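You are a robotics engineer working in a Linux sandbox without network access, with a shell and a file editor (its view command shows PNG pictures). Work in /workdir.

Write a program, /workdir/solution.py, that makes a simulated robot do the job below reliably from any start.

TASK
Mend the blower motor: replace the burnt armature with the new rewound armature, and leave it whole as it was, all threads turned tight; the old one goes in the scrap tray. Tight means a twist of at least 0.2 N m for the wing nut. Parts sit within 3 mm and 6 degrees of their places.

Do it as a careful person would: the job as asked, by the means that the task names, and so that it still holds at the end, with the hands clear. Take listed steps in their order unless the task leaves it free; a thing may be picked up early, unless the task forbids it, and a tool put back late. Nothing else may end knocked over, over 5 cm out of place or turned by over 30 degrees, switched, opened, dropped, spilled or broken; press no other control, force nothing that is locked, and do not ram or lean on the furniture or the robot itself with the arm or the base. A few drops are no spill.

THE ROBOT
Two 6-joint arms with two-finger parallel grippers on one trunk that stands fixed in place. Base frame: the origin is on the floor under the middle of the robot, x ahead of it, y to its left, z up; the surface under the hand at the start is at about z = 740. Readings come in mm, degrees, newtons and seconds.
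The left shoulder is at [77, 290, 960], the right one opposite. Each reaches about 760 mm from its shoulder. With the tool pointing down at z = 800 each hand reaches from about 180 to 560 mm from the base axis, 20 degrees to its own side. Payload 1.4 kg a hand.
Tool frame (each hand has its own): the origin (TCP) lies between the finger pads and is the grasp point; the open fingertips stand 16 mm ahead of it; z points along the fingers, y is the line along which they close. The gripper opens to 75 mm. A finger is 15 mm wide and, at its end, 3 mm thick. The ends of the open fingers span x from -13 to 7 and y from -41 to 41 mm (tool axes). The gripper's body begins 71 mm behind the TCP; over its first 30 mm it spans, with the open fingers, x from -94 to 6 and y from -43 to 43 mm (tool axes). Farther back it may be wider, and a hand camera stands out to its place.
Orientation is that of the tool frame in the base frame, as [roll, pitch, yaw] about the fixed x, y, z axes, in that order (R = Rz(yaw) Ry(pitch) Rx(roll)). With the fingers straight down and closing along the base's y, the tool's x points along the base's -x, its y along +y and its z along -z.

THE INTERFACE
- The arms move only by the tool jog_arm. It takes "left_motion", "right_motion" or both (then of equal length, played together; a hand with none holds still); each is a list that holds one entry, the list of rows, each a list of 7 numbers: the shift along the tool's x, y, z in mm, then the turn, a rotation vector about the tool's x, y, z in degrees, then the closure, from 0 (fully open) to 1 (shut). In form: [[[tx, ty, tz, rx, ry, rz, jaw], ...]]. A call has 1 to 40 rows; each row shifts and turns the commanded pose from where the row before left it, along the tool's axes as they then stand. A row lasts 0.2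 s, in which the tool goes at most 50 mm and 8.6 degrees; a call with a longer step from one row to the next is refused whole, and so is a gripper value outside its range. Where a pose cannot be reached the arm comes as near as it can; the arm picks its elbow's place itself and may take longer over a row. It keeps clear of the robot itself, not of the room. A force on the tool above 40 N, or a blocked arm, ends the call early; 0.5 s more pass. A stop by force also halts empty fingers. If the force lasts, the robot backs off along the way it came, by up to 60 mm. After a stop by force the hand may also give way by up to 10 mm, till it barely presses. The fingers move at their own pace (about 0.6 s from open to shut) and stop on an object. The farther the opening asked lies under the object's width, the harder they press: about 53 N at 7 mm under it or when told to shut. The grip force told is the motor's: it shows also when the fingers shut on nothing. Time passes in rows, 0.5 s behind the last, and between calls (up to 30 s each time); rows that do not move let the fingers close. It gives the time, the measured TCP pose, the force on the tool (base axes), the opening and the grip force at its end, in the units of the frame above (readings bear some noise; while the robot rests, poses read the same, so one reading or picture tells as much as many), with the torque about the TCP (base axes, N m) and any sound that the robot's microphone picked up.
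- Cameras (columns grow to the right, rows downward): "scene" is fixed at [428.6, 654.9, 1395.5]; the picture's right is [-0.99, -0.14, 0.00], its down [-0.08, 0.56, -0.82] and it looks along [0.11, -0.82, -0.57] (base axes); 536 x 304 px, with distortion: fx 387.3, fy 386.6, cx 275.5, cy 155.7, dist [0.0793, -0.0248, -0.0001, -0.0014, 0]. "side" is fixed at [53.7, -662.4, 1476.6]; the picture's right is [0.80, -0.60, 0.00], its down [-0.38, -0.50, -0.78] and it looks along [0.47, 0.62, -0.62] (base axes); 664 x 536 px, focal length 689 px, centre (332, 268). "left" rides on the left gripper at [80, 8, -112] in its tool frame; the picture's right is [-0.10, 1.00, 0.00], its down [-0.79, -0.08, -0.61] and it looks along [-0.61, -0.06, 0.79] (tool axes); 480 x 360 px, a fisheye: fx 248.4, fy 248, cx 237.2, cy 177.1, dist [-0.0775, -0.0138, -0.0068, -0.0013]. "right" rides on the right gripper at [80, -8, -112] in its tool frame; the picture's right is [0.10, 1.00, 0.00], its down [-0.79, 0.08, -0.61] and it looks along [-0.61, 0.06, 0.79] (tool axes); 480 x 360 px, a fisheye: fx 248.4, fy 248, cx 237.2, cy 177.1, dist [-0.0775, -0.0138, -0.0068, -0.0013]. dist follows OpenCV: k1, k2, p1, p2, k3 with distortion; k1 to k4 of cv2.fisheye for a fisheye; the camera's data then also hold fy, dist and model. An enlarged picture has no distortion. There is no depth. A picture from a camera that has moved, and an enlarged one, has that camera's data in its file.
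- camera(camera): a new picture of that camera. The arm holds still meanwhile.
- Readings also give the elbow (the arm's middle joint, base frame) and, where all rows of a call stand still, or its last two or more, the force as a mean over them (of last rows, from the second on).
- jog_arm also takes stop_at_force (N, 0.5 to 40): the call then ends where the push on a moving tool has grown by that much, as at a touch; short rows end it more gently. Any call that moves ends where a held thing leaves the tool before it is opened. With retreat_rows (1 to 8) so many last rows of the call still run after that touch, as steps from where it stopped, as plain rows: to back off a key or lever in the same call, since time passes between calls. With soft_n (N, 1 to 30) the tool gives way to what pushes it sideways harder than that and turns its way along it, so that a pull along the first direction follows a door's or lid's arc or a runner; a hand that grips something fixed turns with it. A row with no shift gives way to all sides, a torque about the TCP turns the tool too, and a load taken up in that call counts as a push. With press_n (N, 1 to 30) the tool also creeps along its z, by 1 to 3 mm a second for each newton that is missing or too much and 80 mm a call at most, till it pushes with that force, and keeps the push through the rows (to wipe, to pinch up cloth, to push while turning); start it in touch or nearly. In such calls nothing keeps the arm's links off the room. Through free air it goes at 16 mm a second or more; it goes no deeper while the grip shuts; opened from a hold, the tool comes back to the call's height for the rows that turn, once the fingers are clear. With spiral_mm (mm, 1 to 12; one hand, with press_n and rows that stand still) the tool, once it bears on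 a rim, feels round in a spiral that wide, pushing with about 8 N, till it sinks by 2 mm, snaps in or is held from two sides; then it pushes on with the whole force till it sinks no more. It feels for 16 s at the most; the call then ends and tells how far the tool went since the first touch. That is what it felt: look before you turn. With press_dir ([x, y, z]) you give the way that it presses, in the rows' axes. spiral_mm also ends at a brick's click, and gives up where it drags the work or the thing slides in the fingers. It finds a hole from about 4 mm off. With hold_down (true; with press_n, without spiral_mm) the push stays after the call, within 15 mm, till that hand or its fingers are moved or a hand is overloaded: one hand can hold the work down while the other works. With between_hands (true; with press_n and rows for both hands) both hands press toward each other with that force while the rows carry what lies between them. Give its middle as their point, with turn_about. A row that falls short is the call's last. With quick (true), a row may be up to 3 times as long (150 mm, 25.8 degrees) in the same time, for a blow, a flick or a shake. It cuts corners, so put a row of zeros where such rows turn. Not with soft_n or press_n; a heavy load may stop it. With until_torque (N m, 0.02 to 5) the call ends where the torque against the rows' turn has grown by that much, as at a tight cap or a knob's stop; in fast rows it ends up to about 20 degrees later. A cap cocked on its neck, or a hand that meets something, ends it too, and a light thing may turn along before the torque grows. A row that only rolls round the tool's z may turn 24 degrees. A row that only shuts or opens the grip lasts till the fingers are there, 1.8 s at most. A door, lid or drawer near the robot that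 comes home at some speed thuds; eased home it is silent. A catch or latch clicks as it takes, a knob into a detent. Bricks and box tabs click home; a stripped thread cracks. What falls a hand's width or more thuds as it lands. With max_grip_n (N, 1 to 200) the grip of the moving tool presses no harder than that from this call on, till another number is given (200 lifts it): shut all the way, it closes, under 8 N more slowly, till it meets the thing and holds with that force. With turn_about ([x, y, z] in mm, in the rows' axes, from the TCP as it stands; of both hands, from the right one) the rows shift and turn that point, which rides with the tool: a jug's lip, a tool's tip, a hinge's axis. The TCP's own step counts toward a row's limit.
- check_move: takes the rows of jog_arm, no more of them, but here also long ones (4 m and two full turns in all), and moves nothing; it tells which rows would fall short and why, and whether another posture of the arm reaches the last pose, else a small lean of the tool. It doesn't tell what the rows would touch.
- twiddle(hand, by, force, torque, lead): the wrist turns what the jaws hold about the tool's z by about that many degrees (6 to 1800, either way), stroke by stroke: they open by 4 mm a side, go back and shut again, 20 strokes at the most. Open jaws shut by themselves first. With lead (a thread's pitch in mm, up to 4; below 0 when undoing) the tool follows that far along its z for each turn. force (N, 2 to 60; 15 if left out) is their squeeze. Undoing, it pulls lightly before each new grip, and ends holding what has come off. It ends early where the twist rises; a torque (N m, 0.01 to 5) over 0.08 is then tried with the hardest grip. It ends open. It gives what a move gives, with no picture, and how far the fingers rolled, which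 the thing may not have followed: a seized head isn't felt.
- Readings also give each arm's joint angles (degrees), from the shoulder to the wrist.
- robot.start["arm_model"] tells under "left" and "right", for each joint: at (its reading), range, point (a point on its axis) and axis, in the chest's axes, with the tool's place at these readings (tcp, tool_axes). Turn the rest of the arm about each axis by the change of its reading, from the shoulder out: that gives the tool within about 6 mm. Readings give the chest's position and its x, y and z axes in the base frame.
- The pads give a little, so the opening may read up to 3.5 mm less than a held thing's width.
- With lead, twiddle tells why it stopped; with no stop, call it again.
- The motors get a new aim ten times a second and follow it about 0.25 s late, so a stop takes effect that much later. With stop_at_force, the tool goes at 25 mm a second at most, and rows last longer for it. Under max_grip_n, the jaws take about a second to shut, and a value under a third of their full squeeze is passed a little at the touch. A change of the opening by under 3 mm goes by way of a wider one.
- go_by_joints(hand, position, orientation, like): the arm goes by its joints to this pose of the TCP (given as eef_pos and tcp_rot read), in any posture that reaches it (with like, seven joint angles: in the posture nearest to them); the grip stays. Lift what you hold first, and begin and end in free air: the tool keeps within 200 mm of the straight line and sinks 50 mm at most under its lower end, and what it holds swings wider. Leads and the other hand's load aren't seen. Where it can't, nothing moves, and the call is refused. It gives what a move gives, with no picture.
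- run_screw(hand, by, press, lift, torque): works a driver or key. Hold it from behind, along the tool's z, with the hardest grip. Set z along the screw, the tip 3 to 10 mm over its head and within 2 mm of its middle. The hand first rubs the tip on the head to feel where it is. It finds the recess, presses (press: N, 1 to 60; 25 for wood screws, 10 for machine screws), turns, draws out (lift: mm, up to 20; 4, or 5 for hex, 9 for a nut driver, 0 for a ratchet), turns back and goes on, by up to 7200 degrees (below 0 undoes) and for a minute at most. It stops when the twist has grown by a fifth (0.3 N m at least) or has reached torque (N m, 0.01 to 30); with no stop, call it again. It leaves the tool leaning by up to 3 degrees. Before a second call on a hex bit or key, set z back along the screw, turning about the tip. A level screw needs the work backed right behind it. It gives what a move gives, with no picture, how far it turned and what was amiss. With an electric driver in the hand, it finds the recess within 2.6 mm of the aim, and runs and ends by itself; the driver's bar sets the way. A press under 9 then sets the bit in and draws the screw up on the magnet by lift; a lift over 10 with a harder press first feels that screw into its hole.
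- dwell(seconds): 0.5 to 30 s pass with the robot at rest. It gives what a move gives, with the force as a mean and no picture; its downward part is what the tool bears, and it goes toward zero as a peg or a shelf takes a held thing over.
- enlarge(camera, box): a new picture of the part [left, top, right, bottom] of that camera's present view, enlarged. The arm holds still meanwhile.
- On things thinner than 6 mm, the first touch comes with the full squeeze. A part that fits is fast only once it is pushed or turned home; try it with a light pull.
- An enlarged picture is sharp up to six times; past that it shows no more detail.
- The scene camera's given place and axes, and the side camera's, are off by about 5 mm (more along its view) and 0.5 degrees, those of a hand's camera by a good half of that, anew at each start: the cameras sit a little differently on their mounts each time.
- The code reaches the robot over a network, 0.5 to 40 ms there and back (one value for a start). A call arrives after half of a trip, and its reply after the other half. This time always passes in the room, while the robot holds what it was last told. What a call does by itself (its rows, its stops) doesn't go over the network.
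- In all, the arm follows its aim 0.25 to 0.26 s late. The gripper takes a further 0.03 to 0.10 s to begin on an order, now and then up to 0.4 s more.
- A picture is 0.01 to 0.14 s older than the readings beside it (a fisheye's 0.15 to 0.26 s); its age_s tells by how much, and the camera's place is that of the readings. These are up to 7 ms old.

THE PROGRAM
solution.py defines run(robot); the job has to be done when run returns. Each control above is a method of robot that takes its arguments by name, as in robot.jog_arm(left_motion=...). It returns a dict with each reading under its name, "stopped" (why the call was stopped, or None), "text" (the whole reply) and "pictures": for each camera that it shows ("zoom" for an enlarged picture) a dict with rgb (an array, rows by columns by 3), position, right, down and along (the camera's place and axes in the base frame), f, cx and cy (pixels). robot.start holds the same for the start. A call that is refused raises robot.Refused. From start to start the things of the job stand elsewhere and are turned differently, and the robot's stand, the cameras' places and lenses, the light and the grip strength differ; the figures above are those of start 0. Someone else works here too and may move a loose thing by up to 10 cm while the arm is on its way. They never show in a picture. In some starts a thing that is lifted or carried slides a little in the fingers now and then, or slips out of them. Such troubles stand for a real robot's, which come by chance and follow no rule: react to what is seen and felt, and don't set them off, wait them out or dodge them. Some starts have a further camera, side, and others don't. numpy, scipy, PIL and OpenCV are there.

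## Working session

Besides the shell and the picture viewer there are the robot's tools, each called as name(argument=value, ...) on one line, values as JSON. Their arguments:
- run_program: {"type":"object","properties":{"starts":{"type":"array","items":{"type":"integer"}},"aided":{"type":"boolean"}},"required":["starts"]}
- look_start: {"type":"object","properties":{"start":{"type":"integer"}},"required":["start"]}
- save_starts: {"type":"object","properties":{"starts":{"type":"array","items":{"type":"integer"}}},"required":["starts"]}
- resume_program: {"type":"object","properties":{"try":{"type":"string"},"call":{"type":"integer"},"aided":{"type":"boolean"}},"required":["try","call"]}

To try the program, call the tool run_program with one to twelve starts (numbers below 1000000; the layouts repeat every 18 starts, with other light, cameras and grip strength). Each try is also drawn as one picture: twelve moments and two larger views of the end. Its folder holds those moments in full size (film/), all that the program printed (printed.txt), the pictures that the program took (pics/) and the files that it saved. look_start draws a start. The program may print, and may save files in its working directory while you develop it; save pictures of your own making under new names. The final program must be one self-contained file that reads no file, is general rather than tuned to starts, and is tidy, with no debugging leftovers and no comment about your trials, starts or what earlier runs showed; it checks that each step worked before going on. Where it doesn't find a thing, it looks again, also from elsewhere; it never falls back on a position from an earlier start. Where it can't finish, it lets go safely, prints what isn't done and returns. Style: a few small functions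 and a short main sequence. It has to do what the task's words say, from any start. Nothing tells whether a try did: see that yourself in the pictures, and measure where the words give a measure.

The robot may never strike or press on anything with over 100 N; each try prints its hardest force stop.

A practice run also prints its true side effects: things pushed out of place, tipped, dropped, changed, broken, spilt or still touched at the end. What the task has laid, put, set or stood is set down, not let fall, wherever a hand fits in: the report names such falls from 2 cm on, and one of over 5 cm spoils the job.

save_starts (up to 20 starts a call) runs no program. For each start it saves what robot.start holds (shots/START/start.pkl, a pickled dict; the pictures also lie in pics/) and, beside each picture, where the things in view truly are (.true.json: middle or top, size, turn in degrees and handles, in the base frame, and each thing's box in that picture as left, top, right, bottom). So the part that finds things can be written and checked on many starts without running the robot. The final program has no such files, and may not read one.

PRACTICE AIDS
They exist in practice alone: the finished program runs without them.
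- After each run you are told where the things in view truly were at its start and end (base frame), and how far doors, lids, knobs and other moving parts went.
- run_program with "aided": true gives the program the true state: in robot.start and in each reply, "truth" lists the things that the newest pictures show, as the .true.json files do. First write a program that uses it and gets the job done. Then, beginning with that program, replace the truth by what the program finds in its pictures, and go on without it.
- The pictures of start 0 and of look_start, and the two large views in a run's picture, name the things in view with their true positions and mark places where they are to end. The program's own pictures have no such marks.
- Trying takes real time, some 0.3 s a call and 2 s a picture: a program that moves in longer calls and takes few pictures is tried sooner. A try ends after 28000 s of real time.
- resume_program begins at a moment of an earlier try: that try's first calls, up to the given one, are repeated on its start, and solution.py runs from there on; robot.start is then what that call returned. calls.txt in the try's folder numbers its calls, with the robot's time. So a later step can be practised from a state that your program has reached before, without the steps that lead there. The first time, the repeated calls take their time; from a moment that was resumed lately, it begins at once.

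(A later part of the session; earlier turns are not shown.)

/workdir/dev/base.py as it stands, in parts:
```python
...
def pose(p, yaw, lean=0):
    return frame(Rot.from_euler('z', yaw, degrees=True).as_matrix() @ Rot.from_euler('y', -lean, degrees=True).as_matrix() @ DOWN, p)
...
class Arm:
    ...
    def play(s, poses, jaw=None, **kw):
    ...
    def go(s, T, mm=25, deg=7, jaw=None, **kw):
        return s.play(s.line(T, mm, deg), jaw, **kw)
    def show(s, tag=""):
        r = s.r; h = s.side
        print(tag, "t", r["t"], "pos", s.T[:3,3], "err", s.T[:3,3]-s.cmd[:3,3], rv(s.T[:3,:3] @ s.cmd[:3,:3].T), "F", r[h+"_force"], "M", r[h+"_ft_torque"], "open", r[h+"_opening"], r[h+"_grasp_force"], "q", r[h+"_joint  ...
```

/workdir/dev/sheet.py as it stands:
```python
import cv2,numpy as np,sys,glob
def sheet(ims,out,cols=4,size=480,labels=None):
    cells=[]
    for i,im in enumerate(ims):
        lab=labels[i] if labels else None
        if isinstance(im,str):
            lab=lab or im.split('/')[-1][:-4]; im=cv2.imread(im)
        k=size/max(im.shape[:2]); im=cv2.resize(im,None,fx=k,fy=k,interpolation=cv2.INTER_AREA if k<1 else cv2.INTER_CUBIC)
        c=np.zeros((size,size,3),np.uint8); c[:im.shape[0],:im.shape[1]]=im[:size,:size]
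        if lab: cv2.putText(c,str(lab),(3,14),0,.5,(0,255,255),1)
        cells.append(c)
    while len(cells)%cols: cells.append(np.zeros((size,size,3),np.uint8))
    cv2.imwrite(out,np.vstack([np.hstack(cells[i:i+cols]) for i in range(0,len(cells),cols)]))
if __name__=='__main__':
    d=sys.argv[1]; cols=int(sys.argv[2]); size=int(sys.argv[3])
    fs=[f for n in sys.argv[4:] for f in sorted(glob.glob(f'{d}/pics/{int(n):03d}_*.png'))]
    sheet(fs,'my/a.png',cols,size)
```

View /workdir/my/a.png

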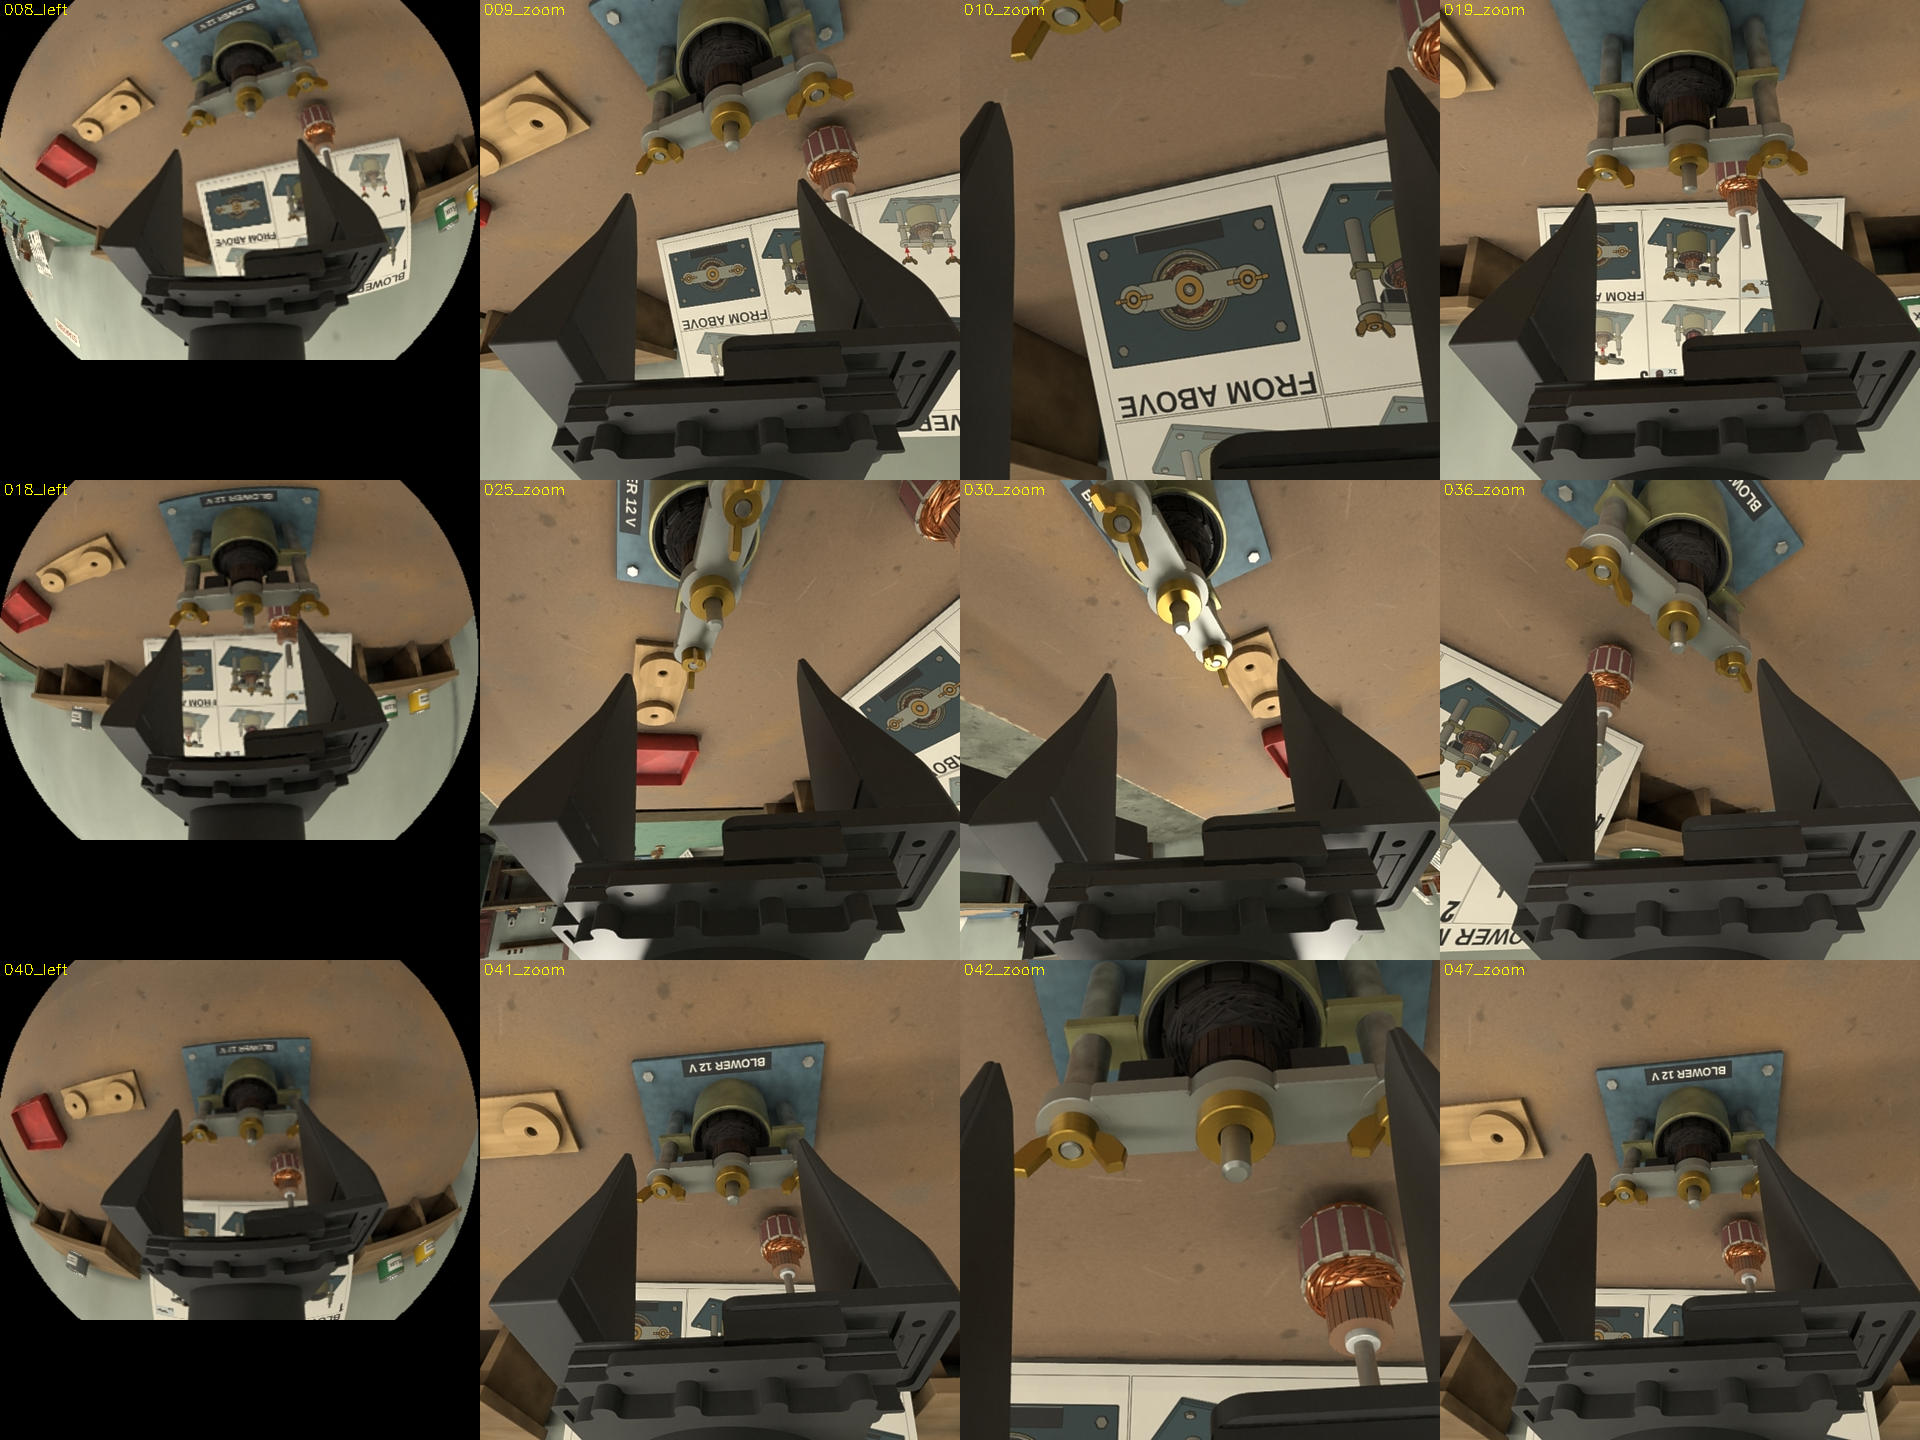

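```bash
cd /workdir && cat dev/base.py - > solution.py <<'EOF'
def run(robot):
    L = Arm(robot, "left")
    log=[]
    def shot(box=None, cam="left"):
        r = robot.camera(camera=cam) if box is None else robot.enlarge(camera=cam, box=box)
        p = list(r["pictures"].values())[0]
        log.append((L.T.copy(), L.cmd.copy(), L.r["left_joint angles"], p))
    L.go(pose((330,180,1000),0,20)); L.play([L.cmd]*2)
    for b in ([230,215,320,300],[240,255,330,335],[290,185,370,265],[320,330,410,415],[395,385,555,530]):
        shot(b,"side")
    L.go(pose((425,70,900),0,45)); L.go(pose((455,70,835),0,60)); L.play([L.cmd]*2); L.show()
    shot(); shot([130,0,350,220]); shot([150,90,230,170]); shot([205,80,295,170]); shot([270,90,350,170])
    L.go(pose((440,70,900),0,45)); L.go(pose((490,110,885),0,20)); L.play([L.cmd]*2); L.show()
    shot(); shot([130,0,350,220]);  shot([200,70,290,160])
    L.go(pose((497,116,885),-70,20)); L.play([L.cmd]*2); L.show()
    shot(); shot([130,0,350,220]);  shot([200,70,290,160])
    L.go(pose((497,116,930),0,25)); 
    L.go(pose((590,125,900),-10,40)); L.go(pose((590,125,840),-10,50)); L.play([L.cmd]*2); L.show()
    shot(); shot([130,0,350,220]); 
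    L.go(pose((590,125,920),-10,40));
    L.go(pose((400,200,960),0,10)); 
    for j in (0,0.5,0.8,1):
        L.play([L.cmd]*5, jaw=j); L.show()
        shot([130,100,350,320]); shot([195,120,285,210]) if j else shot([165,100,325,260])
    pickle.dump(log, open("log.pkl","wb"))
EOF
```

```text
(no output)
```

run_program(starts=[0])

```text
start 0: the program ran to its end; ended at 30 s after 46 calls; force stops 0; side effects: none; picture: runs/004_start0/film.png
truly, at the start (base frame, mm): rewound armature middle [634.0, 115.0, 796.0], turned 174.0 degrees; brush bridge middle [497.0, 70.0, 831.0], turned -90.0 degrees; wing nut middle [497.0, 116.0, 848.0], turned -90.0 degrees; wing nut middle [497.0, 24.0, 848.0], turned -90.0 degrees; burnt armature middle [497.0, 70.0, 806.0], turned -90.0 degrees; scrap top [515.0, -350.0, 744.0], turned -90.0 degrees
truly, at the end (base frame, mm): rewound armature middle [634.0, 115.0, 796.0], turned 174.0 degrees; brush bridge middle [497.0, 70.0, 831.0], turned -90.0 degrees; wing nut middle [497.0, 116.0, 848.0], turned -90.0 degrees; wing nut middle [497.0, 24.0, 848.0], turned -90.0 degrees; burnt armature middle [497.0, 70.0, 806.0], turned -90.0 degrees; scrap top [515.0, -350.0, 744.0], turned -90.0 degrees
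 t 6.4 pos [457.4  67.5 840.4] err [ 2.4 -2.5  5.4] [-0.65 -0.01 -0.13] F [0.6, -0.4, 1.3] M [0.0, 0.05, 0.0] open 75.0 0.1 q [40.0, 26.0, 0.0, 127.1, -26.3, 123.4, 23.1] None
 t 9.9 pos [489.3 110.9 888.2] err [-0.7  0.9  3.2] [ 0.  -0.4  0.4] F [-2.4, 1.8, -0.7] M [0.0, -0.02, 0.02] open 75.0 0.1 q [24.7, 37.6, 0.0, 75.2, 48.5, 98.5, 23.7] None
 t 13.4 pos [496.1 115.5 887.8] err [-0.9 -0.5  2.8] [ 0.35 -0.67  0.17] F [-4.5, 1.1, -0.2] M [0.02, -0.01, 0.04] open 75.0 0.0 q [21.7, 41.0, 0.0, 69.2, 55.7, 75.8, -46.5] None
 t 19.7 pos [593.  122.8 848. ] err [ 3.  -2.2  8. ] [-0.56 -0.62  0.16] F [0.6, -0.7, 0.7] M [-0.07, 0.04, 0.0] open 75.0 0.1 q [20.1, 39.6, 0.0, 94.8, -4.7, 97.6, 6.9] None
 t 24.9 pos [402.4 199.  957.2] err [ 2.4 -1.  -2.8] [ 0.29 -0.2  -0.35] F [2.5, -1.5, 0.8] M [0.03, -0.02, -0.03] open 75.0 0.0 q [16.0, 19.0, 0.0, 86.6, 64.7, 93.0, 15.4] None
 t 26.7 pos [400.8 199.3 957. ] err [ 0.8 -0.7 -3. ] [ 0.3  -0.1  -0.15] F [2.4, -0.5, 0.6] M [0.03, -0.01, 0.0] open 38.0 0.1 q [16.0, 18.7, 0.0, 87.0, 64.6, 93.0, 15.5] None
 t 28.5 pos [400.3 199.1 957.1] err [ 0.3 -0.9 -2.9] [ 0.2  -0.   -0.27] F [-0.1, 0.7, 0.4] M [0.01, -0.05, -0.03] open 15.0 0.0 q [16.0, 18.7, 0.0, 87.0, 64.8, 92.9, 15.5] None
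 t 30.2 pos [400.3 199.  957.1] err [ 0.3 -1.  -2.9] [ 0.2  -0.   -0.07] F [1.5, -1.4, 0.6] M [0.04, -0.04, 0.01] open 0.0 40.8 q [16.0, 18.7, 0.0, 87.0, 64.8, 92.9, 15.7] None
```

```bash
cd /workdir; python3 -c "
import sys; sys.path.insert(0,'dev')
from sheet import *
fs=sorted(glob.glob('runs/004_start0/pics/*.png'))[4:]
print(len(fs))
sheet([fs[i] for i in [0,1,2,6,7,8]],'my/a.png',3,660)
sheet([fs[i] for i in [11,12,14,15,17,18,19,22,23,24,25,-1]],'my/b.png',4,480)
"
```

```text
26
```

View /workdir/my/a.png

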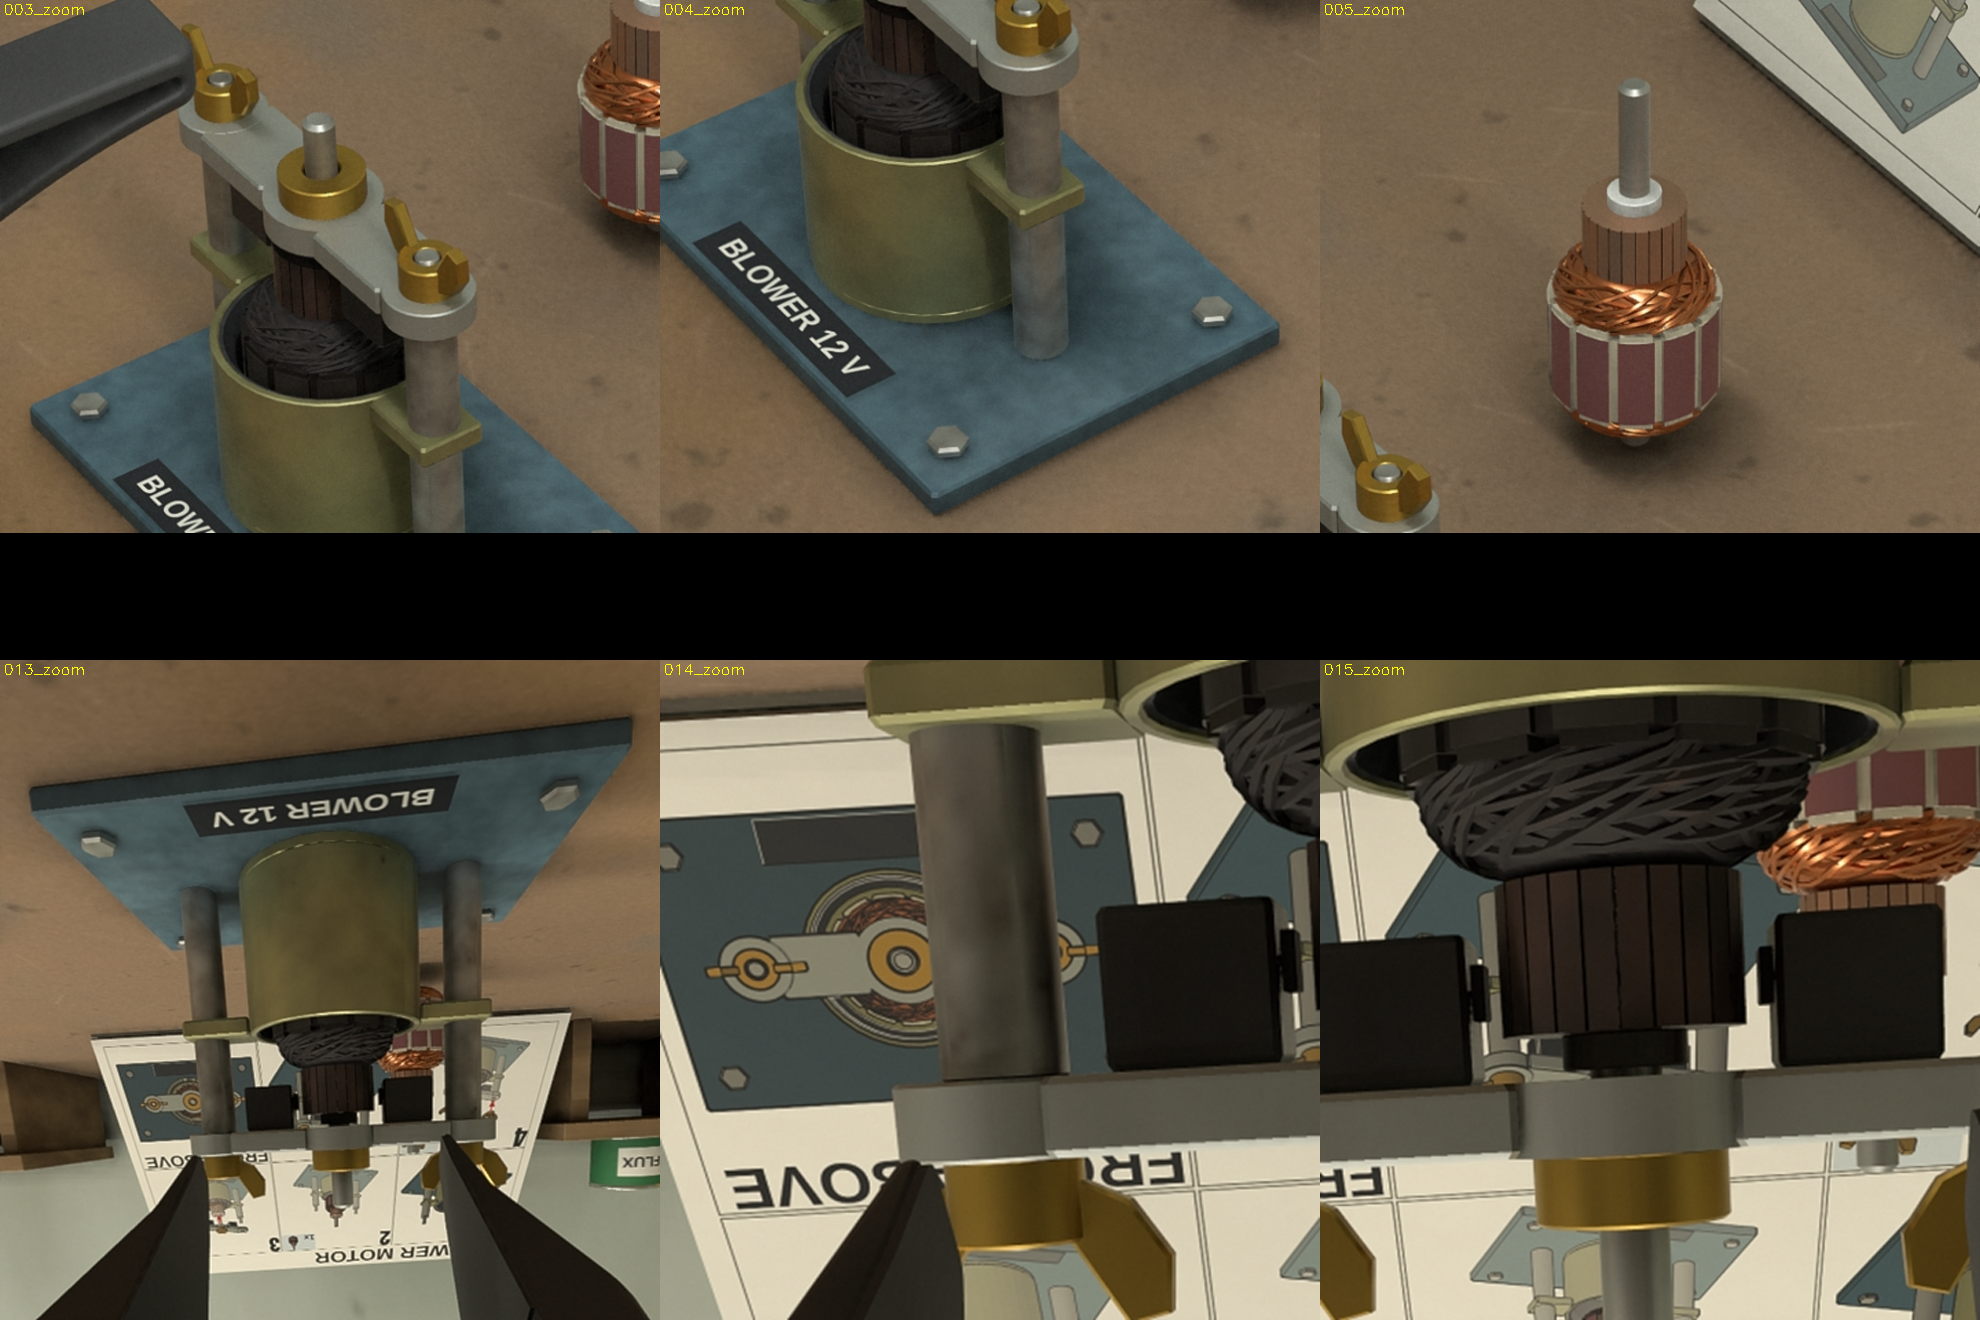

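View /workdir/my/b.png

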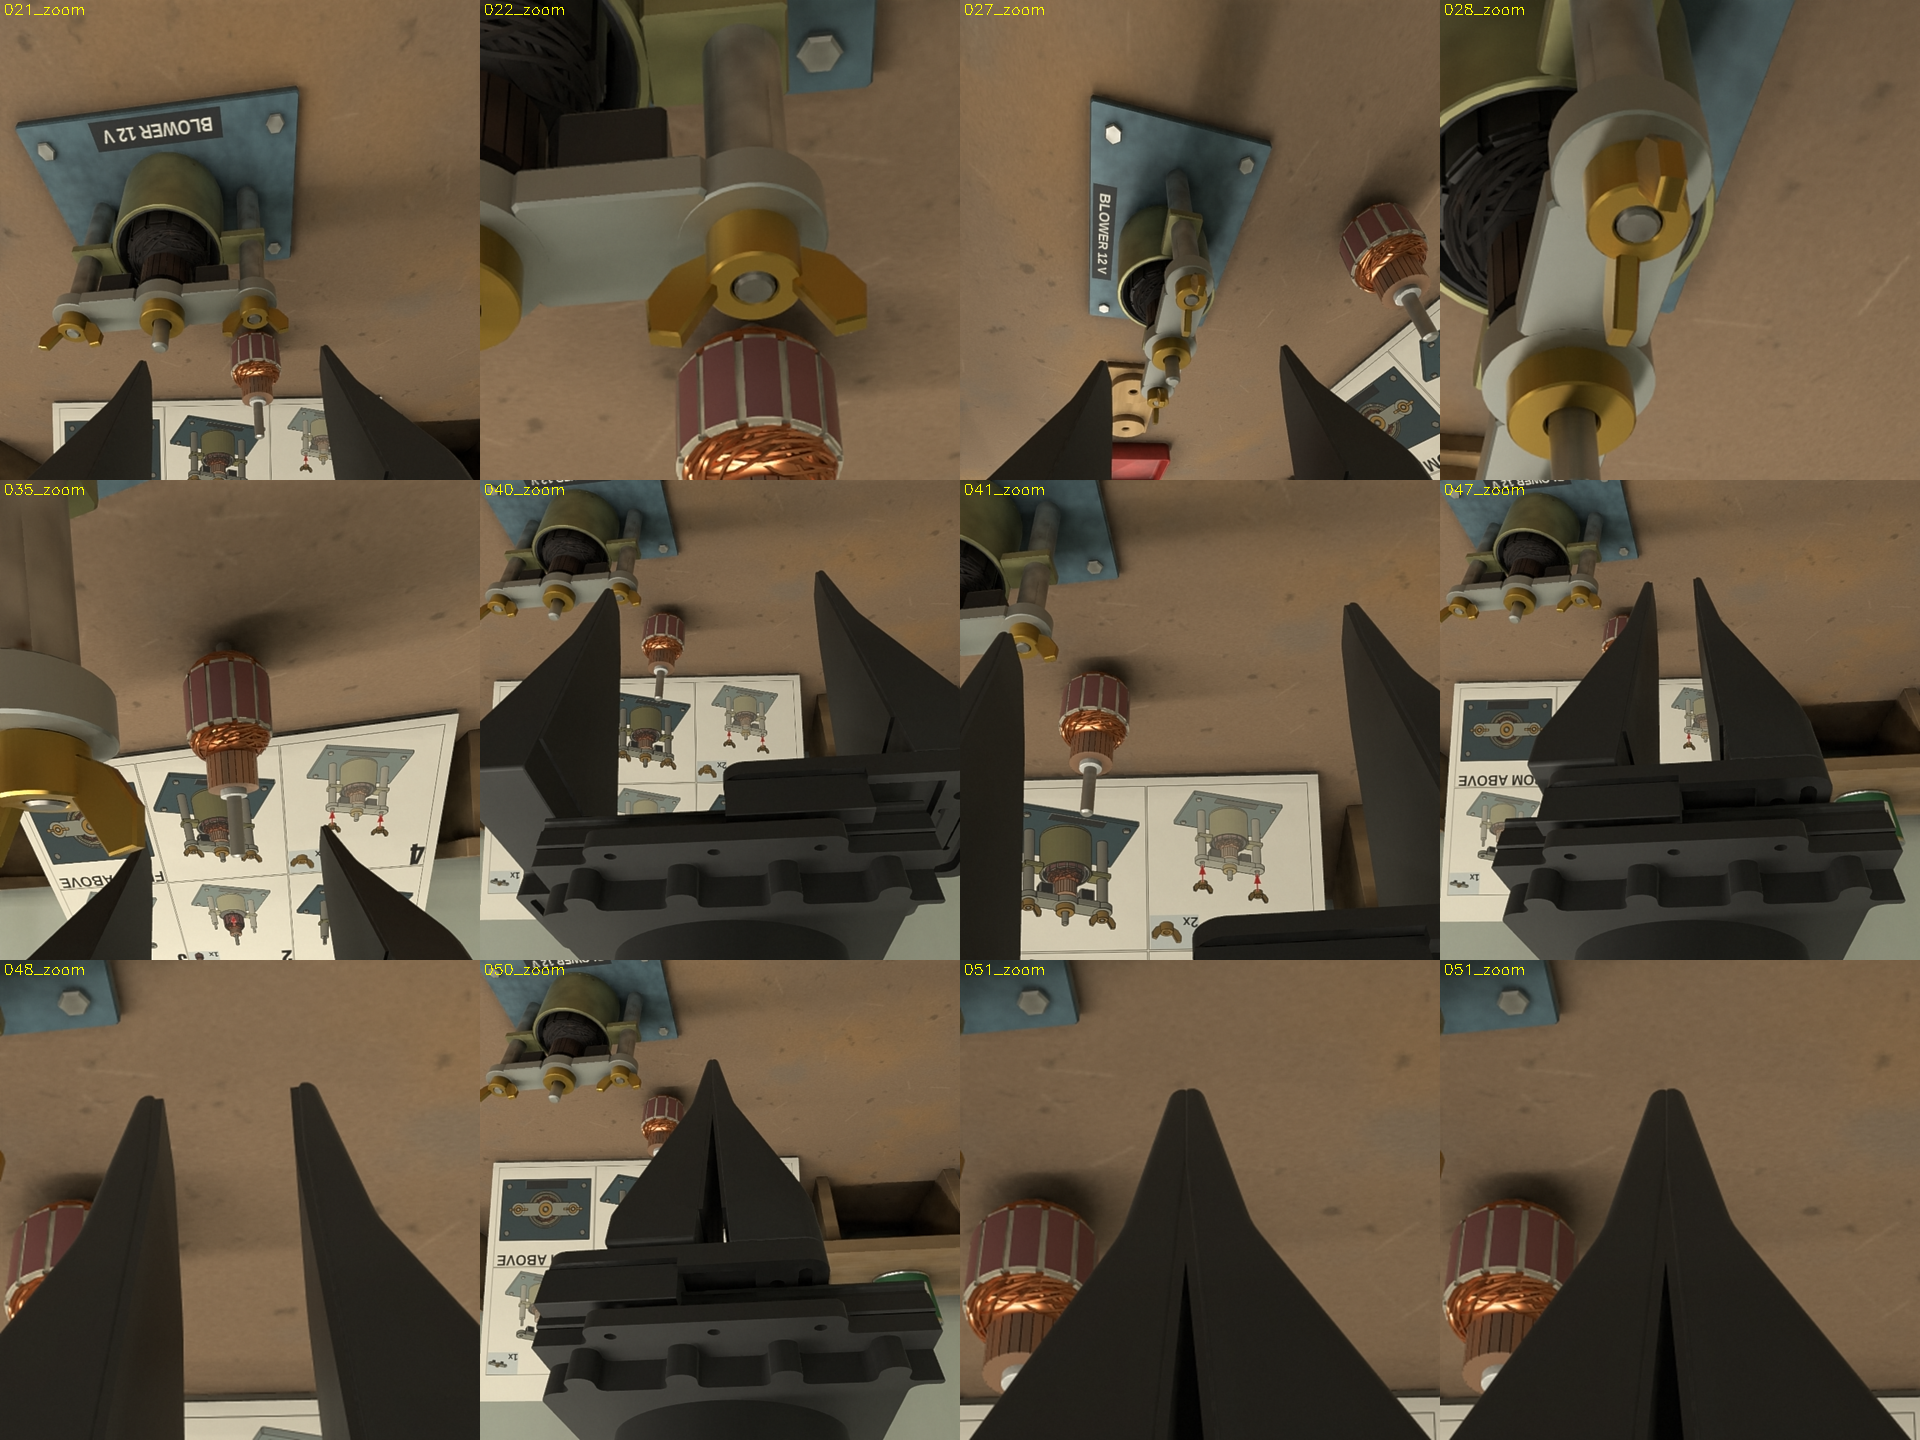

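save_starts(starts=[18,19,20,21,22,23,24,25,36,37,1000,1001,1002,1003,5004,5005,90006,90007,500008,500009])

```text
shots/18: start.pkl, pics/000_scene.true.json, pics/000_right.true.json, pics/000_left.true.json, pics/000_side.true.json
shots/19: start.pkl, pics/000_scene.true.json, pics/000_right.true.json, pics/000_left.true.json, pics/000_side.true.json
shots/20: start.pkl, pics/000_scene.true.json, pics/000_right.true.json, pics/000_left.true.json, pics/000_side.true.json
shots/21: start.pkl, pics/000_scene.true.json, pics/000_right.true.json, pics/000_left.true.json, pics/000_side.true.json
shots/22: start.pkl, pics/000_scene.true.json, pics/000_right.true.json, pics/000_left.true.json, pics/000_side.true.json
shots/23: start.pkl, pics/000_scene.true.json, pics/000_right.true.json, pics/000_left.true.json, pics/000_side.true.json
shots/24: start.pkl, pics/000_scene.true.json, pics/000_right.true.json, pics/000_left.true.json, pics/000_side.true.json
shots/25: start.pkl, pics/000_scene.true.json, pics/000_right.true.json, pics/000_left.true.json, pics/000_side.true.json
shots/36: start.pkl, pics/000_scene.true.json, pics/000_right.true.json, pics/000_left.true.json, pics/000_side.true.json
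shots/37: start.pkl, pics/000_scene.true.json, pics/000_right.true.json, pics/000_left.true.json, pics/000_side.true.json
shots/1000: start.pkl, pics/000_scene.true.json, pics/000_right.true.json, pics/000_left.true.json, pics/000_side.true.json
shots/1001: start.pkl, pics/000_scene.true.json, pics/000_right.true.json, pics/000_left.true.json, pics/000_side.true.json
shots/1002: start.pkl, pics/000_scene.true.json, pics/000_right.true.json, pics/000_left.true.json, pics/000_side.true.json
shots/1003: start.pkl, pics/000_scene.true.json, pics/000_right.true.json, pics/000_left.true.json, pics/000_side.true.json
shots/5004: start.pkl, pics/000_scene.true.json, pics/000_right.true.json, pics/000_left.true.json, pics/000_side.true.json
shots/5005: start.pkl, pics/000_scene.true.json, pics/000_right.true.json, pics/000_left.true.json, pics/000_side.true.json
shots/90006: start.pkl, pics/000_scene.true.json, pics/000_right.true.json, pics/000_left.true.json, pics/000_side.true.json
shots/90007: start.pkl, pics/000_scene.true.json, pics/000_right.true.json, pics/000_left.true.json, pics/000_side.true.json
shots/500008: start.pkl, pics/000_scene.true.json, pics/000_right.true.json, pics/000_left.true.json, pics/000_side.true.json
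shots/500009: start.pkl, pics/000_scene.true.json, pics/000_right.true.json, pics/000_left.true.json, pics/000_side.true.json
```

```bash
cd /workdir && python3 -c "
import pickle,json,glob
for s in [0,18,36,1,19,37,2,20,3,21,4,22,5,23,6,24,7,25,1000, 1001, 1002, 1003, 5004, 5005, 90006, 90007, 500008, 500009]:
    d=pickle.load(open(f'shots/{s}/start.pkl','rb'))
    seen={}
    for f in glob.glob(f'shots/{s}/pics/*.true.json'):
        for t in json.load(open(f))['things']:
            seen[t['name']]=(t.get('centre',t.get('top')),t['yaw'])
    print(s,s%18,seen.get('brush bridge'),seen.get('rewound armature'),d['left_eef_pos'],{c:(p['rgb'].shape[:2],[round(x) for x in p['position']],p['f']) for c,p in d['pictures'].items()if c!='right'})
"
```

```text
0 0 ([497.0, 70.0, 831.0], -90.0) ([634.0, 115.0, 796.0], 174.0) [300.6, 141.5, 1012.0] {'scene': ((304, 536), [429, 655, 1396], 387.3), 'left': ((360, 480), [221, 152, 1124], 248.4), 'side': ((536, 664), [54, -662, 1477], 688.7)}
18 0 ([497.0, 70.0, 831.0], -90.0) ([634.0, 115.0, 796.0], 174.0) [255.3, 467.2, 1008.4] {'scene': ((304, 536), [314, 620, 1683], 409.2), 'left': ((360, 480), [177, 473, 1120], 248.4), 'side': ((536, 664), [199, -575, 1642], 642.5)}
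36 0 ([497.0, 70.0, 831.0], -90.0) ([634.0, 114.0, 796.0], 174.0) [255.6, 467.5, 1008.8] {'scene': ((304, 536), [167, 565, 1672], 409.2), 'left': ((360, 480), [176, 475, 1120], 248.4), 'side': ((536, 664), [-154, -901, 2234], 736.3)}
1 1 ([547.0, 220.0, 831.0], -90.0) ([447.0, 308.0, 796.0], -38.0) [319.6, 233.5, 1012.1] {'scene': ((304, 536), [-400, -838, 2006], 409.2), 'left': ((360, 480), [239, 242, 1123], 248.4), 'side': ((536, 664), [428, 916, 1741], 736.3)}
19 1 ([547.0, 220.0, 831.0], -90.0) ([447.0, 308.0, 796.0], -38.0) [291.0, 265.9, 1011.9] {'scene': ((304, 536), [82, 676, 1905], 409.2), 'left': ((360, 480), [212, 276, 1123], 248.4), 'side': ((536, 664), [896, -335, 1573], 547.9)}
37 1 ([547.0, 220.0, 831.0], -90.0) ([447.0, 308.0, 796.0], -38.0) [268.8, 199.8, 1034.2] {'scene': ((304, 536), [225, -695, 1351], 355.1), 'left': ((360, 480), [189, 206, 1145], 248.4), 'side': ((536, 664), [74, 696, 1351], 736.3)}
2 2 ([497.0, 70.0, 831.0], -90.0) ([583.0, 224.0, 796.0], 44.0) [293.9, 155.4, 1012.5] {'scene': ((304, 536), [-1, -882, 1734], 409.2), 'left': ((360, 480), [212, 164, 1124], 248.4), 'side': ((536, 664), [288, 545, 1506], 645.5)}
20 2 ([497.0, 70.0, 831.0], -90.0) ([583.0, 224.0, 796.0], 44.0) [292.2, 160.6, 1012.2] {'scene': ((304, 536), [325, 629, 1406], 367.4), 'left': ((360, 480), [214, 168, 1124], 248.4), 'side': ((536, 664), [31, -705, 1894], 736.3)}
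3 3 ([447.0, 170.0, 831.0], -90.0) ([549.0, 120.0, 796.0], 142.0) [311.6, 244.6, 1011.7] {'scene': ((304, 536), [315, -681, 1422], 304.2), 'left': ((360, 480), [233, 251, 1123], 248.4), 'side': ((536, 664), [607, 814, 1708], 736.3)}
21 3 ([447.0, 170.0, 831.0], -90.0) ([549.0, 120.0, 796.0], 142.0) [302.3, 255.7, 1011.7] {'scene': ((304, 536), [315, -529, 1578], 310.5), 'left': ((360, 480), [224, 264, 1123], 248.4), 'side': ((536, 664), [745, 373, 1578], 550.7)}
4 4 ([497.0, 70.0, 831.0], -90.0) ([591.0, 6.0, 796.0], -89.0) [307.9, 130.1, 1012.8] {'scene': ((304, 536), [-26, -683, 1902], 409.2), 'left': ((360, 480), [229, 138, 1124], 248.4), 'side': ((536, 664), [252, 377, 1629], 736.3)}
22 4 ([497.0, 70.0, 831.0], -90.0) ([591.0, 6.0, 796.0], -89.0) [295.8, 153.9, 1012.8] {'scene': ((304, 536), [306, 391, 1634], 393.8), 'left': ((360, 480), [215, 164, 1124], 248.4), 'side': ((536, 664), [86, -477, 1634], 714.8)}
5 5 ([497.0, 170.0, 831.0], -90.0) ([528.0, 308.0, 796.0], -10.0) [322.6, 223.8, 1011.8] {'scene': ((304, 536), [236, 839, 1842], 409.2), 'left': ((360, 480), [242, 233, 1124], 248.4), 'side': ((536, 664), [368, -652, 1513], 559.3)}
23 5 ([497.0, 170.0, 831.0], -90.0) ([528.0, 308.0, 796.0], -10.0) [285.5, 270.0, 1032.9] {'scene': ((304, 536), [176, 749, 1902], 409.2), 'left': ((360, 480), [209, 278, 1145], 248.4), 'side': ((536, 664), [438, -709, 1941], 736.3)}
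6 6 ([497.0, 170.0, 831.0], -90.0) ([515.0, 36.0, 796.0], -153.0) [229.7, 496.0, 1010.9] {'scene': ((304, 536), [297, 818, 1502], 409.2), 'left': ((360, 480), [151, 504, 1122], 248.4), 'side': ((536, 664), [737, -1009, 1556], 736.3)}
24 6 ([497.0, 170.0, 831.0], -90.0) ([515.0, 36.0, 796.0], -153.0) [317.0, 232.3, 1012.5] {'scene': ((304, 536), [438, 528, 1569], 362.1), 'left': ((360, 480), [238, 240, 1124], 248.4), 'side': ((536, 664), [247, -807, 1827], 736.3)}
7 7 ([497.0, 120.0, 831.0], -90.0) ([552.0, -124.0, 796.0], 157.0) [252.9, 470.6, 1010.4] {'scene': ((304, 536), [61, 594, 1611], 307.8), 'left': ((360, 480), [171, 477, 1122], 248.4), 'side': ((536, 664), [794, 590, 1611], 610.0)}
25 7 ([497.0, 120.0, 831.0], -90.0) ([552.0, -124.0, 796.0], 157.0) [252.8, 470.8, 1010.7] {'scene': ((304, 536), [727, -705, 1420], 297.1), 'left': ((360, 480), [174, 478, 1122], 248.4), 'side': ((536, 664), [83, -775, 1242], 736.3)}
1000 10 ([497.0, 220.0, 831.0], -90.0) ([425.0, 126.0, 796.0], -35.0) [284.0, 275.5, 1011.3] {'scene': ((304, 536), [319, 633, 1570], 396.0), 'left': ((360, 480), [202, 286, 1122], 248.4), 'side': ((536, 664), [778, -444, 1620], 565.5)}
1001 11 ([447.0, 270.0, 831.0], -90.0) ([582.0, 69.0, 796.0], 36.0) [285.6, 274.2, 1011.6] {'scene': ((304, 536), [386, -662, 1356], 313.9), 'left': ((360, 480), [206, 280, 1123], 248.4), 'side': ((536, 664), [-196, 855, 1528], 736.3)}
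1002 12 ([497.0, 220.0, 831.0], -90.0) ([602.0, 147.0, 796.0], 112.0) [310.8, 243.2, 1012.2] {'scene': ((304, 536), [386, 761, 1357], 409.2), 'left': ((360, 480), [228, 252, 1123], 248.4), 'side': ((536, 664), [922, -636, 1357], 611.5)}
1003 13 ([497.0, 220.0, 831.0], -90.0) ([484.0, 92.0, 796.0], -54.0) [321.0, 229.7, 1012.1] {'scene': ((304, 536), [420, -567, 1516], 297.7), 'left': ((360, 480), [243, 236, 1123], 248.4), 'side': ((536, 664), [-44, -978, 2042], 736.3)}
5004 0 ([497.0, 70.0, 831.0], -90.0) ([634.0, 114.0, 796.0], 174.0) [241.6, 124.7, 1032.6] {'scene': ((304, 536), [166, -780, 1431], 347.9), 'left': ((360, 480), [162, 135, 1144], 248.4), 'side': ((536, 664), [264, 602, 1431], 736.3)}
5005 1 ([547.0, 220.0, 831.0], -90.0) ([447.0, 308.0, 796.0], -38.0) [273.5, 283.9, 1011.9] {'scene': ((304, 536), [119, 831, 1795], 409.2), 'left': ((360, 480), [192, 292, 1123], 248.4), 'side': ((536, 664), [867, -410, 1545], 534.8)}
90006 6 ([497.0, 170.0, 831.0], -90.0) ([515.0, 36.0, 796.0], -153.0) [230.1, 496.0, 1010.7] {'scene': ((304, 536), [311, 801, 1527], 409.2), 'left': ((360, 480), [152, 503, 1122], 248.4), 'side': ((536, 664), [374, -484, 1676], 584.0)}
90007 7 ([497.0, 120.0, 831.0], -90.0) ([552.0, -124.0, 796.0], 157.0) [296.0, 153.0, 1012.9] {'scene': ((304, 536), [172, 593, 1505], 409.2), 'left': ((360, 480), [217, 161, 1124], 248.4), 'side': ((536, 664), [904, 442, 1505], 566.3)}
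500008 4 ([497.0, 70.0, 831.0], -90.0) ([591.0, 6.0, 796.0], -89.0) [304.3, 134.0, 1012.9] {'scene': ((304, 536), [384, 629, 1390], 392.1), 'left': ((360, 480), [223, 144, 1124], 248.4), 'side': ((536, 664), [570, -727, 1565], 554.8)}
500009 5 ([497.0, 170.0, 831.0], -90.0) ([528.0, 308.0, 796.0], -10.0) [309.2, 241.9, 1011.4] {'scene': ((304, 536), [359, 764, 1412], 354.9), 'left': ((360, 480), [230, 248, 1124], 248.4), 'side': ((536, 664), [900, -748, 1803], 736.3)}
```

```bash
cd /workdir && ls . dev runs && cat > dev/vis0.py <<'EOF'
import numpy as np, cv2, json
from scipy.spatial import ConvexHull
from scipy.spatial.transform import Rotation as Rot
inv=np.linalg.inv
def frame(R=np.eye(3), p=(0,0,0)):
    T=np.eye(4); T[:3,:3]=R; T[:3,3]=p; return T
def nudge(v): return frame(Rot.from_rotvec(np.radians(v[3:6])).as_matrix(), v[:3])
def apply(T,P): return P@T[:3,:3].T+T[:3,3]
def rod(r,z0,z1,x=0,y=0,n=32,r1=None,turn=0):
    a=np.arange(n)*2*np.pi/n+np.radians(turn)
    return np.vstack([np.c_[x+k*np.cos(a),y+k*np.sin(a),np.full(n,z)] for k,z in ((r,z0),(r if r1 is None else r1,z1))])
def box(x0,x1,y0,y1,z0,z1): return np.array([(x,y,z) for x in (x0,x1) for y in (y0,y1) for z in (z0,z1)],float)
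class Shape:
    def __init__(s,pieces):
        s.verts=np.vstack([p for _,p in pieces]); s.planes=[]; s.stuff=[k for k,_ in pieces]; rows=[]; base=0
        for i,(_,pts) in enumerate(pieces):
            h=ConvexHull(pts); s.planes.append(np.unique(h.equations.round(5),axis=0))
            for f,near in enumerate(h.neighbors):
                for j,g in enumerate(near):
                    n,m=h.equations[f,:3],h.equations[g,:3]
                    if g>f and n@m<0.9999:
                        a,b=np.delete(h.simplices[f],j); rows.append([base+a,base+b,i,*n,*m])
            base+=len(pts)
        rows=np.array(rows); s.a,s.b,s.piece=rows[:,:3].astype(int).T; s.n,s.m=rows[:,3:6],rows[:,6:9]
        s.sharp=(s.n*s.m).sum(1)<0.8
    def hides(s,eye,pts,margin=None):
        out=np.zeros(len(pts),bool); d=pts-eye
        for i,pl in enumerate(s.planes):
            gap=-(pl[:,:3]@eye+pl[:,3])[None]+(-0.15 if margin is None else margin(i))
            rate=d@pl[:,:3].T
            with np.errstate(all='ignore'): t=gap/rate
            out|=np.where(rate<0,t,0).max(1)<np.minimum(np.where(rate>0,t,1).min(1),1)
        return out
    def outline(s,eye,step):
        A,B=s.verts[s.a],s.verts[s.b]; v=eye-A
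        f,g=(v*s.n).sum(1)>0,(v*s.m).sum(1)>0
        e=np.flatnonzero((f!=g)|(f&s.sharp))
        L=np.linalg.norm(B[e]-A[e],axis=1); cum=np.cumsum(L); at=np.arange(step/2,cum[-1],step)
        k=np.searchsorted(cum,at); u=1-(cum[k]-at)/L[k]; e=e[k]
        P=A[e]+u[:,None]*(B[e]-A[e]); own=s.piece[e]; st=np.array(s.stuff)
        keep=~s.hides(eye,P,lambda i:np.where((own!=i)&(st[own]==st[i]),0.1,-0.15)[:,None])
        e,u=e[keep],u[keep]
        return e,u,(f!=g)[e]
    def points(s,e,u,verts=None):
        V=s.verts if verts is None else verts
        A,B=V[s.a[e]],V[s.b[e]]; D=B-A
        return A+u[:,None]*D, D/np.linalg.norm(D,axis=1)[:,None]
class Pic:
    def __init__(s,p):
        s.p=p; s.rgb=p['rgb']; s.T=frame(Rot.from_matrix(np.array([p['right'],p['down'],p['along']]).T).as_matrix(),p['position'])
        s.f=np.array([p['f'],p.get('fy',p['f'])]); s.c=np.array([p['cx'],p['cy']]); s.model=p.get('model'); s.k=p.get('dist')
        s.img=cv2.GaussianBlur(np.sqrt(s.rgb.astype(np.float32)+8),(0,0),0.8)
    def project(s,P):
        xy=P[:,:2]/np.maximum(P[:,2:],1e-3); r=np.linalg.norm(xy,axis=1)[:,None]+1e-9
        if s.model=='fisheye':
            t=np.arctan(r); k=s.k; xy=xy/r*t*(1+k[0]*t**2+k[1]*t**4+k[2]*t**6+k[3]*t**8)
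        elif s.model=='radial':
            k=s.k; x,y=xy[:,:1],xy[:,1:]
            xy=xy*(1+k[0]*r**2+k[1]*r**4+k[4]*r**6)+np.hstack([2*k[2]*x*y+k[3]*(r*r+2*x*x),k[2]*(r*r+2*y*y)+2*k[3]*x*y])
        return xy*s.f+s.c-0.5
def load(f):
    p=json.load(open(f[:-4]+'.json')); p['rgb']=cv2.imread(f)[:,:,::-1].copy(); return Pic(p)
def normals(pic,P,D):
    uv=pic.project(P); t=pic.project(P+0.1*D)-uv; t/=np.linalg.norm(t,axis=1)[:,None]+1e-12
    return uv,np.c_[-t[:,1],t[:,0]]
def profile(pic,uv,n,R):
    o=np.arange(-R-1,R+2,dtype=np.float32); t=np.c_[n[:,1],-n[:,0]]; acc=0
    for k in(-1.5,0,1.5):
        q=(uv[:,None]+k*t[:,None]+o[None,:,None]*n[:,None]).astype(np.float32)
        acc=acc+cv2.remap(pic.img,q[...,0],q[...,1],cv2.INTER_LINEAR,borderMode=cv2.BORDER_REPLICATE)/3
    return np.linalg.norm(acc[:,2:]-acc[:,:-2],axis=2)
def match(pic,uv,n,R):
    g=profile(pic,uv,n,R); o=np.arange(-R,R+1)
    peak=(g[:,1:-1]>=g[:,2:])&(g[:,1:-1]>g[:,:-2])
    sc=np.sqrt(g[:,1:-1])*np.exp(-0.5*(o[1:-1]/(0.7*R))**2)*peak
    j=sc.argmax(1)+1; i=np.arange(len(g)); a,b,c=g[i,j-1],g[i,j],g[i,j+1]
    off=o[j]+np.clip(0.5*(a-c)/(a-2*b+c-1e-9),-1,1)
    return uv+off[:,None]*n, np.clip((b-0.25)/0.6,0,1)*peak.any(1)
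def visible(pic,items,k,step_px=4):
    sh,T=items[k]; eye=inv(T)[:3,3]
    dist=np.linalg.norm(apply(T,sh.verts.mean(0)[None]))
    e,u,sil=sh.outline(eye,step_px*dist/pic.f[0]); P,D=sh.points(e,u); Pc=apply(T,P)
    uv=pic.project(Pc); h,w=pic.rgb.shape[:2]
    keep=(uv>3).all(1)&(uv<[w-4,h-4]).all(1)&(Pc[:,2]>10)
    for j,(o,To) in enumerate(items):
        if j!=k and keep.any(): keep[keep]=~o.hides(inv(To)[:3,3],apply(inv(To),Pc[keep]))
    return e[keep],u[keep]
def draw(pic,items,scale=2,skip=()):
    im=cv2.resize(pic.rgb[:,:,::-1],None,fx=scale,fy=scale,interpolation=cv2.INTER_CUBIC)
    for k,(sh,T) in enumerate(items):
        if k in skip: continue
        e,u=visible(pic,items,k,3); uv=(pic.project(apply(T,sh.points(e,u)[0]))+0.5)*scale-0.5
        for p in uv: cv2.circle(im,(int(p[0]*8),int(p[1]*8)),6,[(0,255,0),(255,0,255),(255,255,0),(0,0,255),(0,255,255)][k%5],-1,cv2.LINE_AA,3)
    return im
EOF
cat > dev/geo0.py <<'EOF'
from vis0 import *
D0=dict(px=50,py=68,pz=6,bx=40,by=58,br=4.6,bz=9,cr=29,ci=26,cz=58,pr=6,ex=8,ey=54,e0=52,e1=57,lx0=-48,lx1=-33,ly=31,
 wb=9,re=11,rc=14.5,b0=91,b1=99,ur=10,u1=107,kx=6,k0=15,k1=31,kz=75,nr=6.5,n1=107.5,wt=1.5,
 w0=5,w1=11,w1z=102,w2=16,w2z=108,w3z=115,w4=11,w4z=117,w5z=107,sr=4,s1=122,sr2=3,st=108,
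 ar=22.5,a0=15,a1=50,mr=12,m0=62,m1=78,qr=6,q1=81)
def motor(d):
    g=type('o',(),d); P=[('blue',box(-g.px,g.px,-g.py,g.py,0,g.pz)),('label',box(g.lx0,g.lx1,-g.ly,g.ly,g.pz-1,g.pz+.3)),('cup',rod(g.cr,g.pz,g.cz,n=48))]
    P+=[('dark',rod(g.ci,g.cz-1,g.cz+0.3,n=48))]
    for s in(-1,1):
        P+=[('post',rod(g.pr,g.pz,g.b0,0,46*s)),('cup',box(-g.ex,g.ex,s*27,s*g.ey,g.e0,g.e1))]
        for t in(-1,1): P+=[('bolt',rod(g.br,g.pz,g.bz,g.bx*t,g.by*s,n=6,turn=30))]
    P+=[('bridge',box(-g.wb,g.wb,-46,46,g.b0,g.b1)),('bridge',rod(g.rc,g.b0,g.b1)),('brass',rod(g.ur,g.b1,g.u1)),('shaft',rod(g.sr,g.b1,g.s1))]
    P+=[('com',rod(g.mr,g.m0+10,g.m1+10))]
    for s in(-1,1):
        P+=[('bridge',rod(g.re,g.b0,g.b1,0,46*s)),('brush',box(-g.kx,g.kx,s*g.k0,s*g.k1,g.kz,g.b0)),('brass',rod(g.nr,g.b1,g.n1,0,46*s))]
        for t in(-1,1):
            P+=[('brass',np.array([(x,46*s+t*y,z) for x in(-g.wt,g.wt) for y,z in((g.w0,100),(g.w1,g.w1z),(g.w2,g.w2z),(g.w2,g.w3z),(g.w4,g.w4z),(g.w0,g.w5z))]))]
    return P
if __name__=='__main__':
    import sys,glob
    from sheet import sheet
    sh=Shape(motor(D0)); M=frame(p=(497,70,740))
    fs=['runs/004_start0/pics/%03d_zoom.png'%i for i in(3,4,13,21,27)]+['runs/003_start0/pics/041_zoom.png']
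    sheet([draw(p,[(sh,inv(p.T)@M)]) for p in map(load,fs)],'my/a.png',3,660)
EOF
python3 dev/geo0.py
```

```text
.:
dev
my
pics
runs
shots
solution.py
start0

dev:
base.py
kin.py
sheet.py

runs:
002_start0
003_start0
004_start0
```

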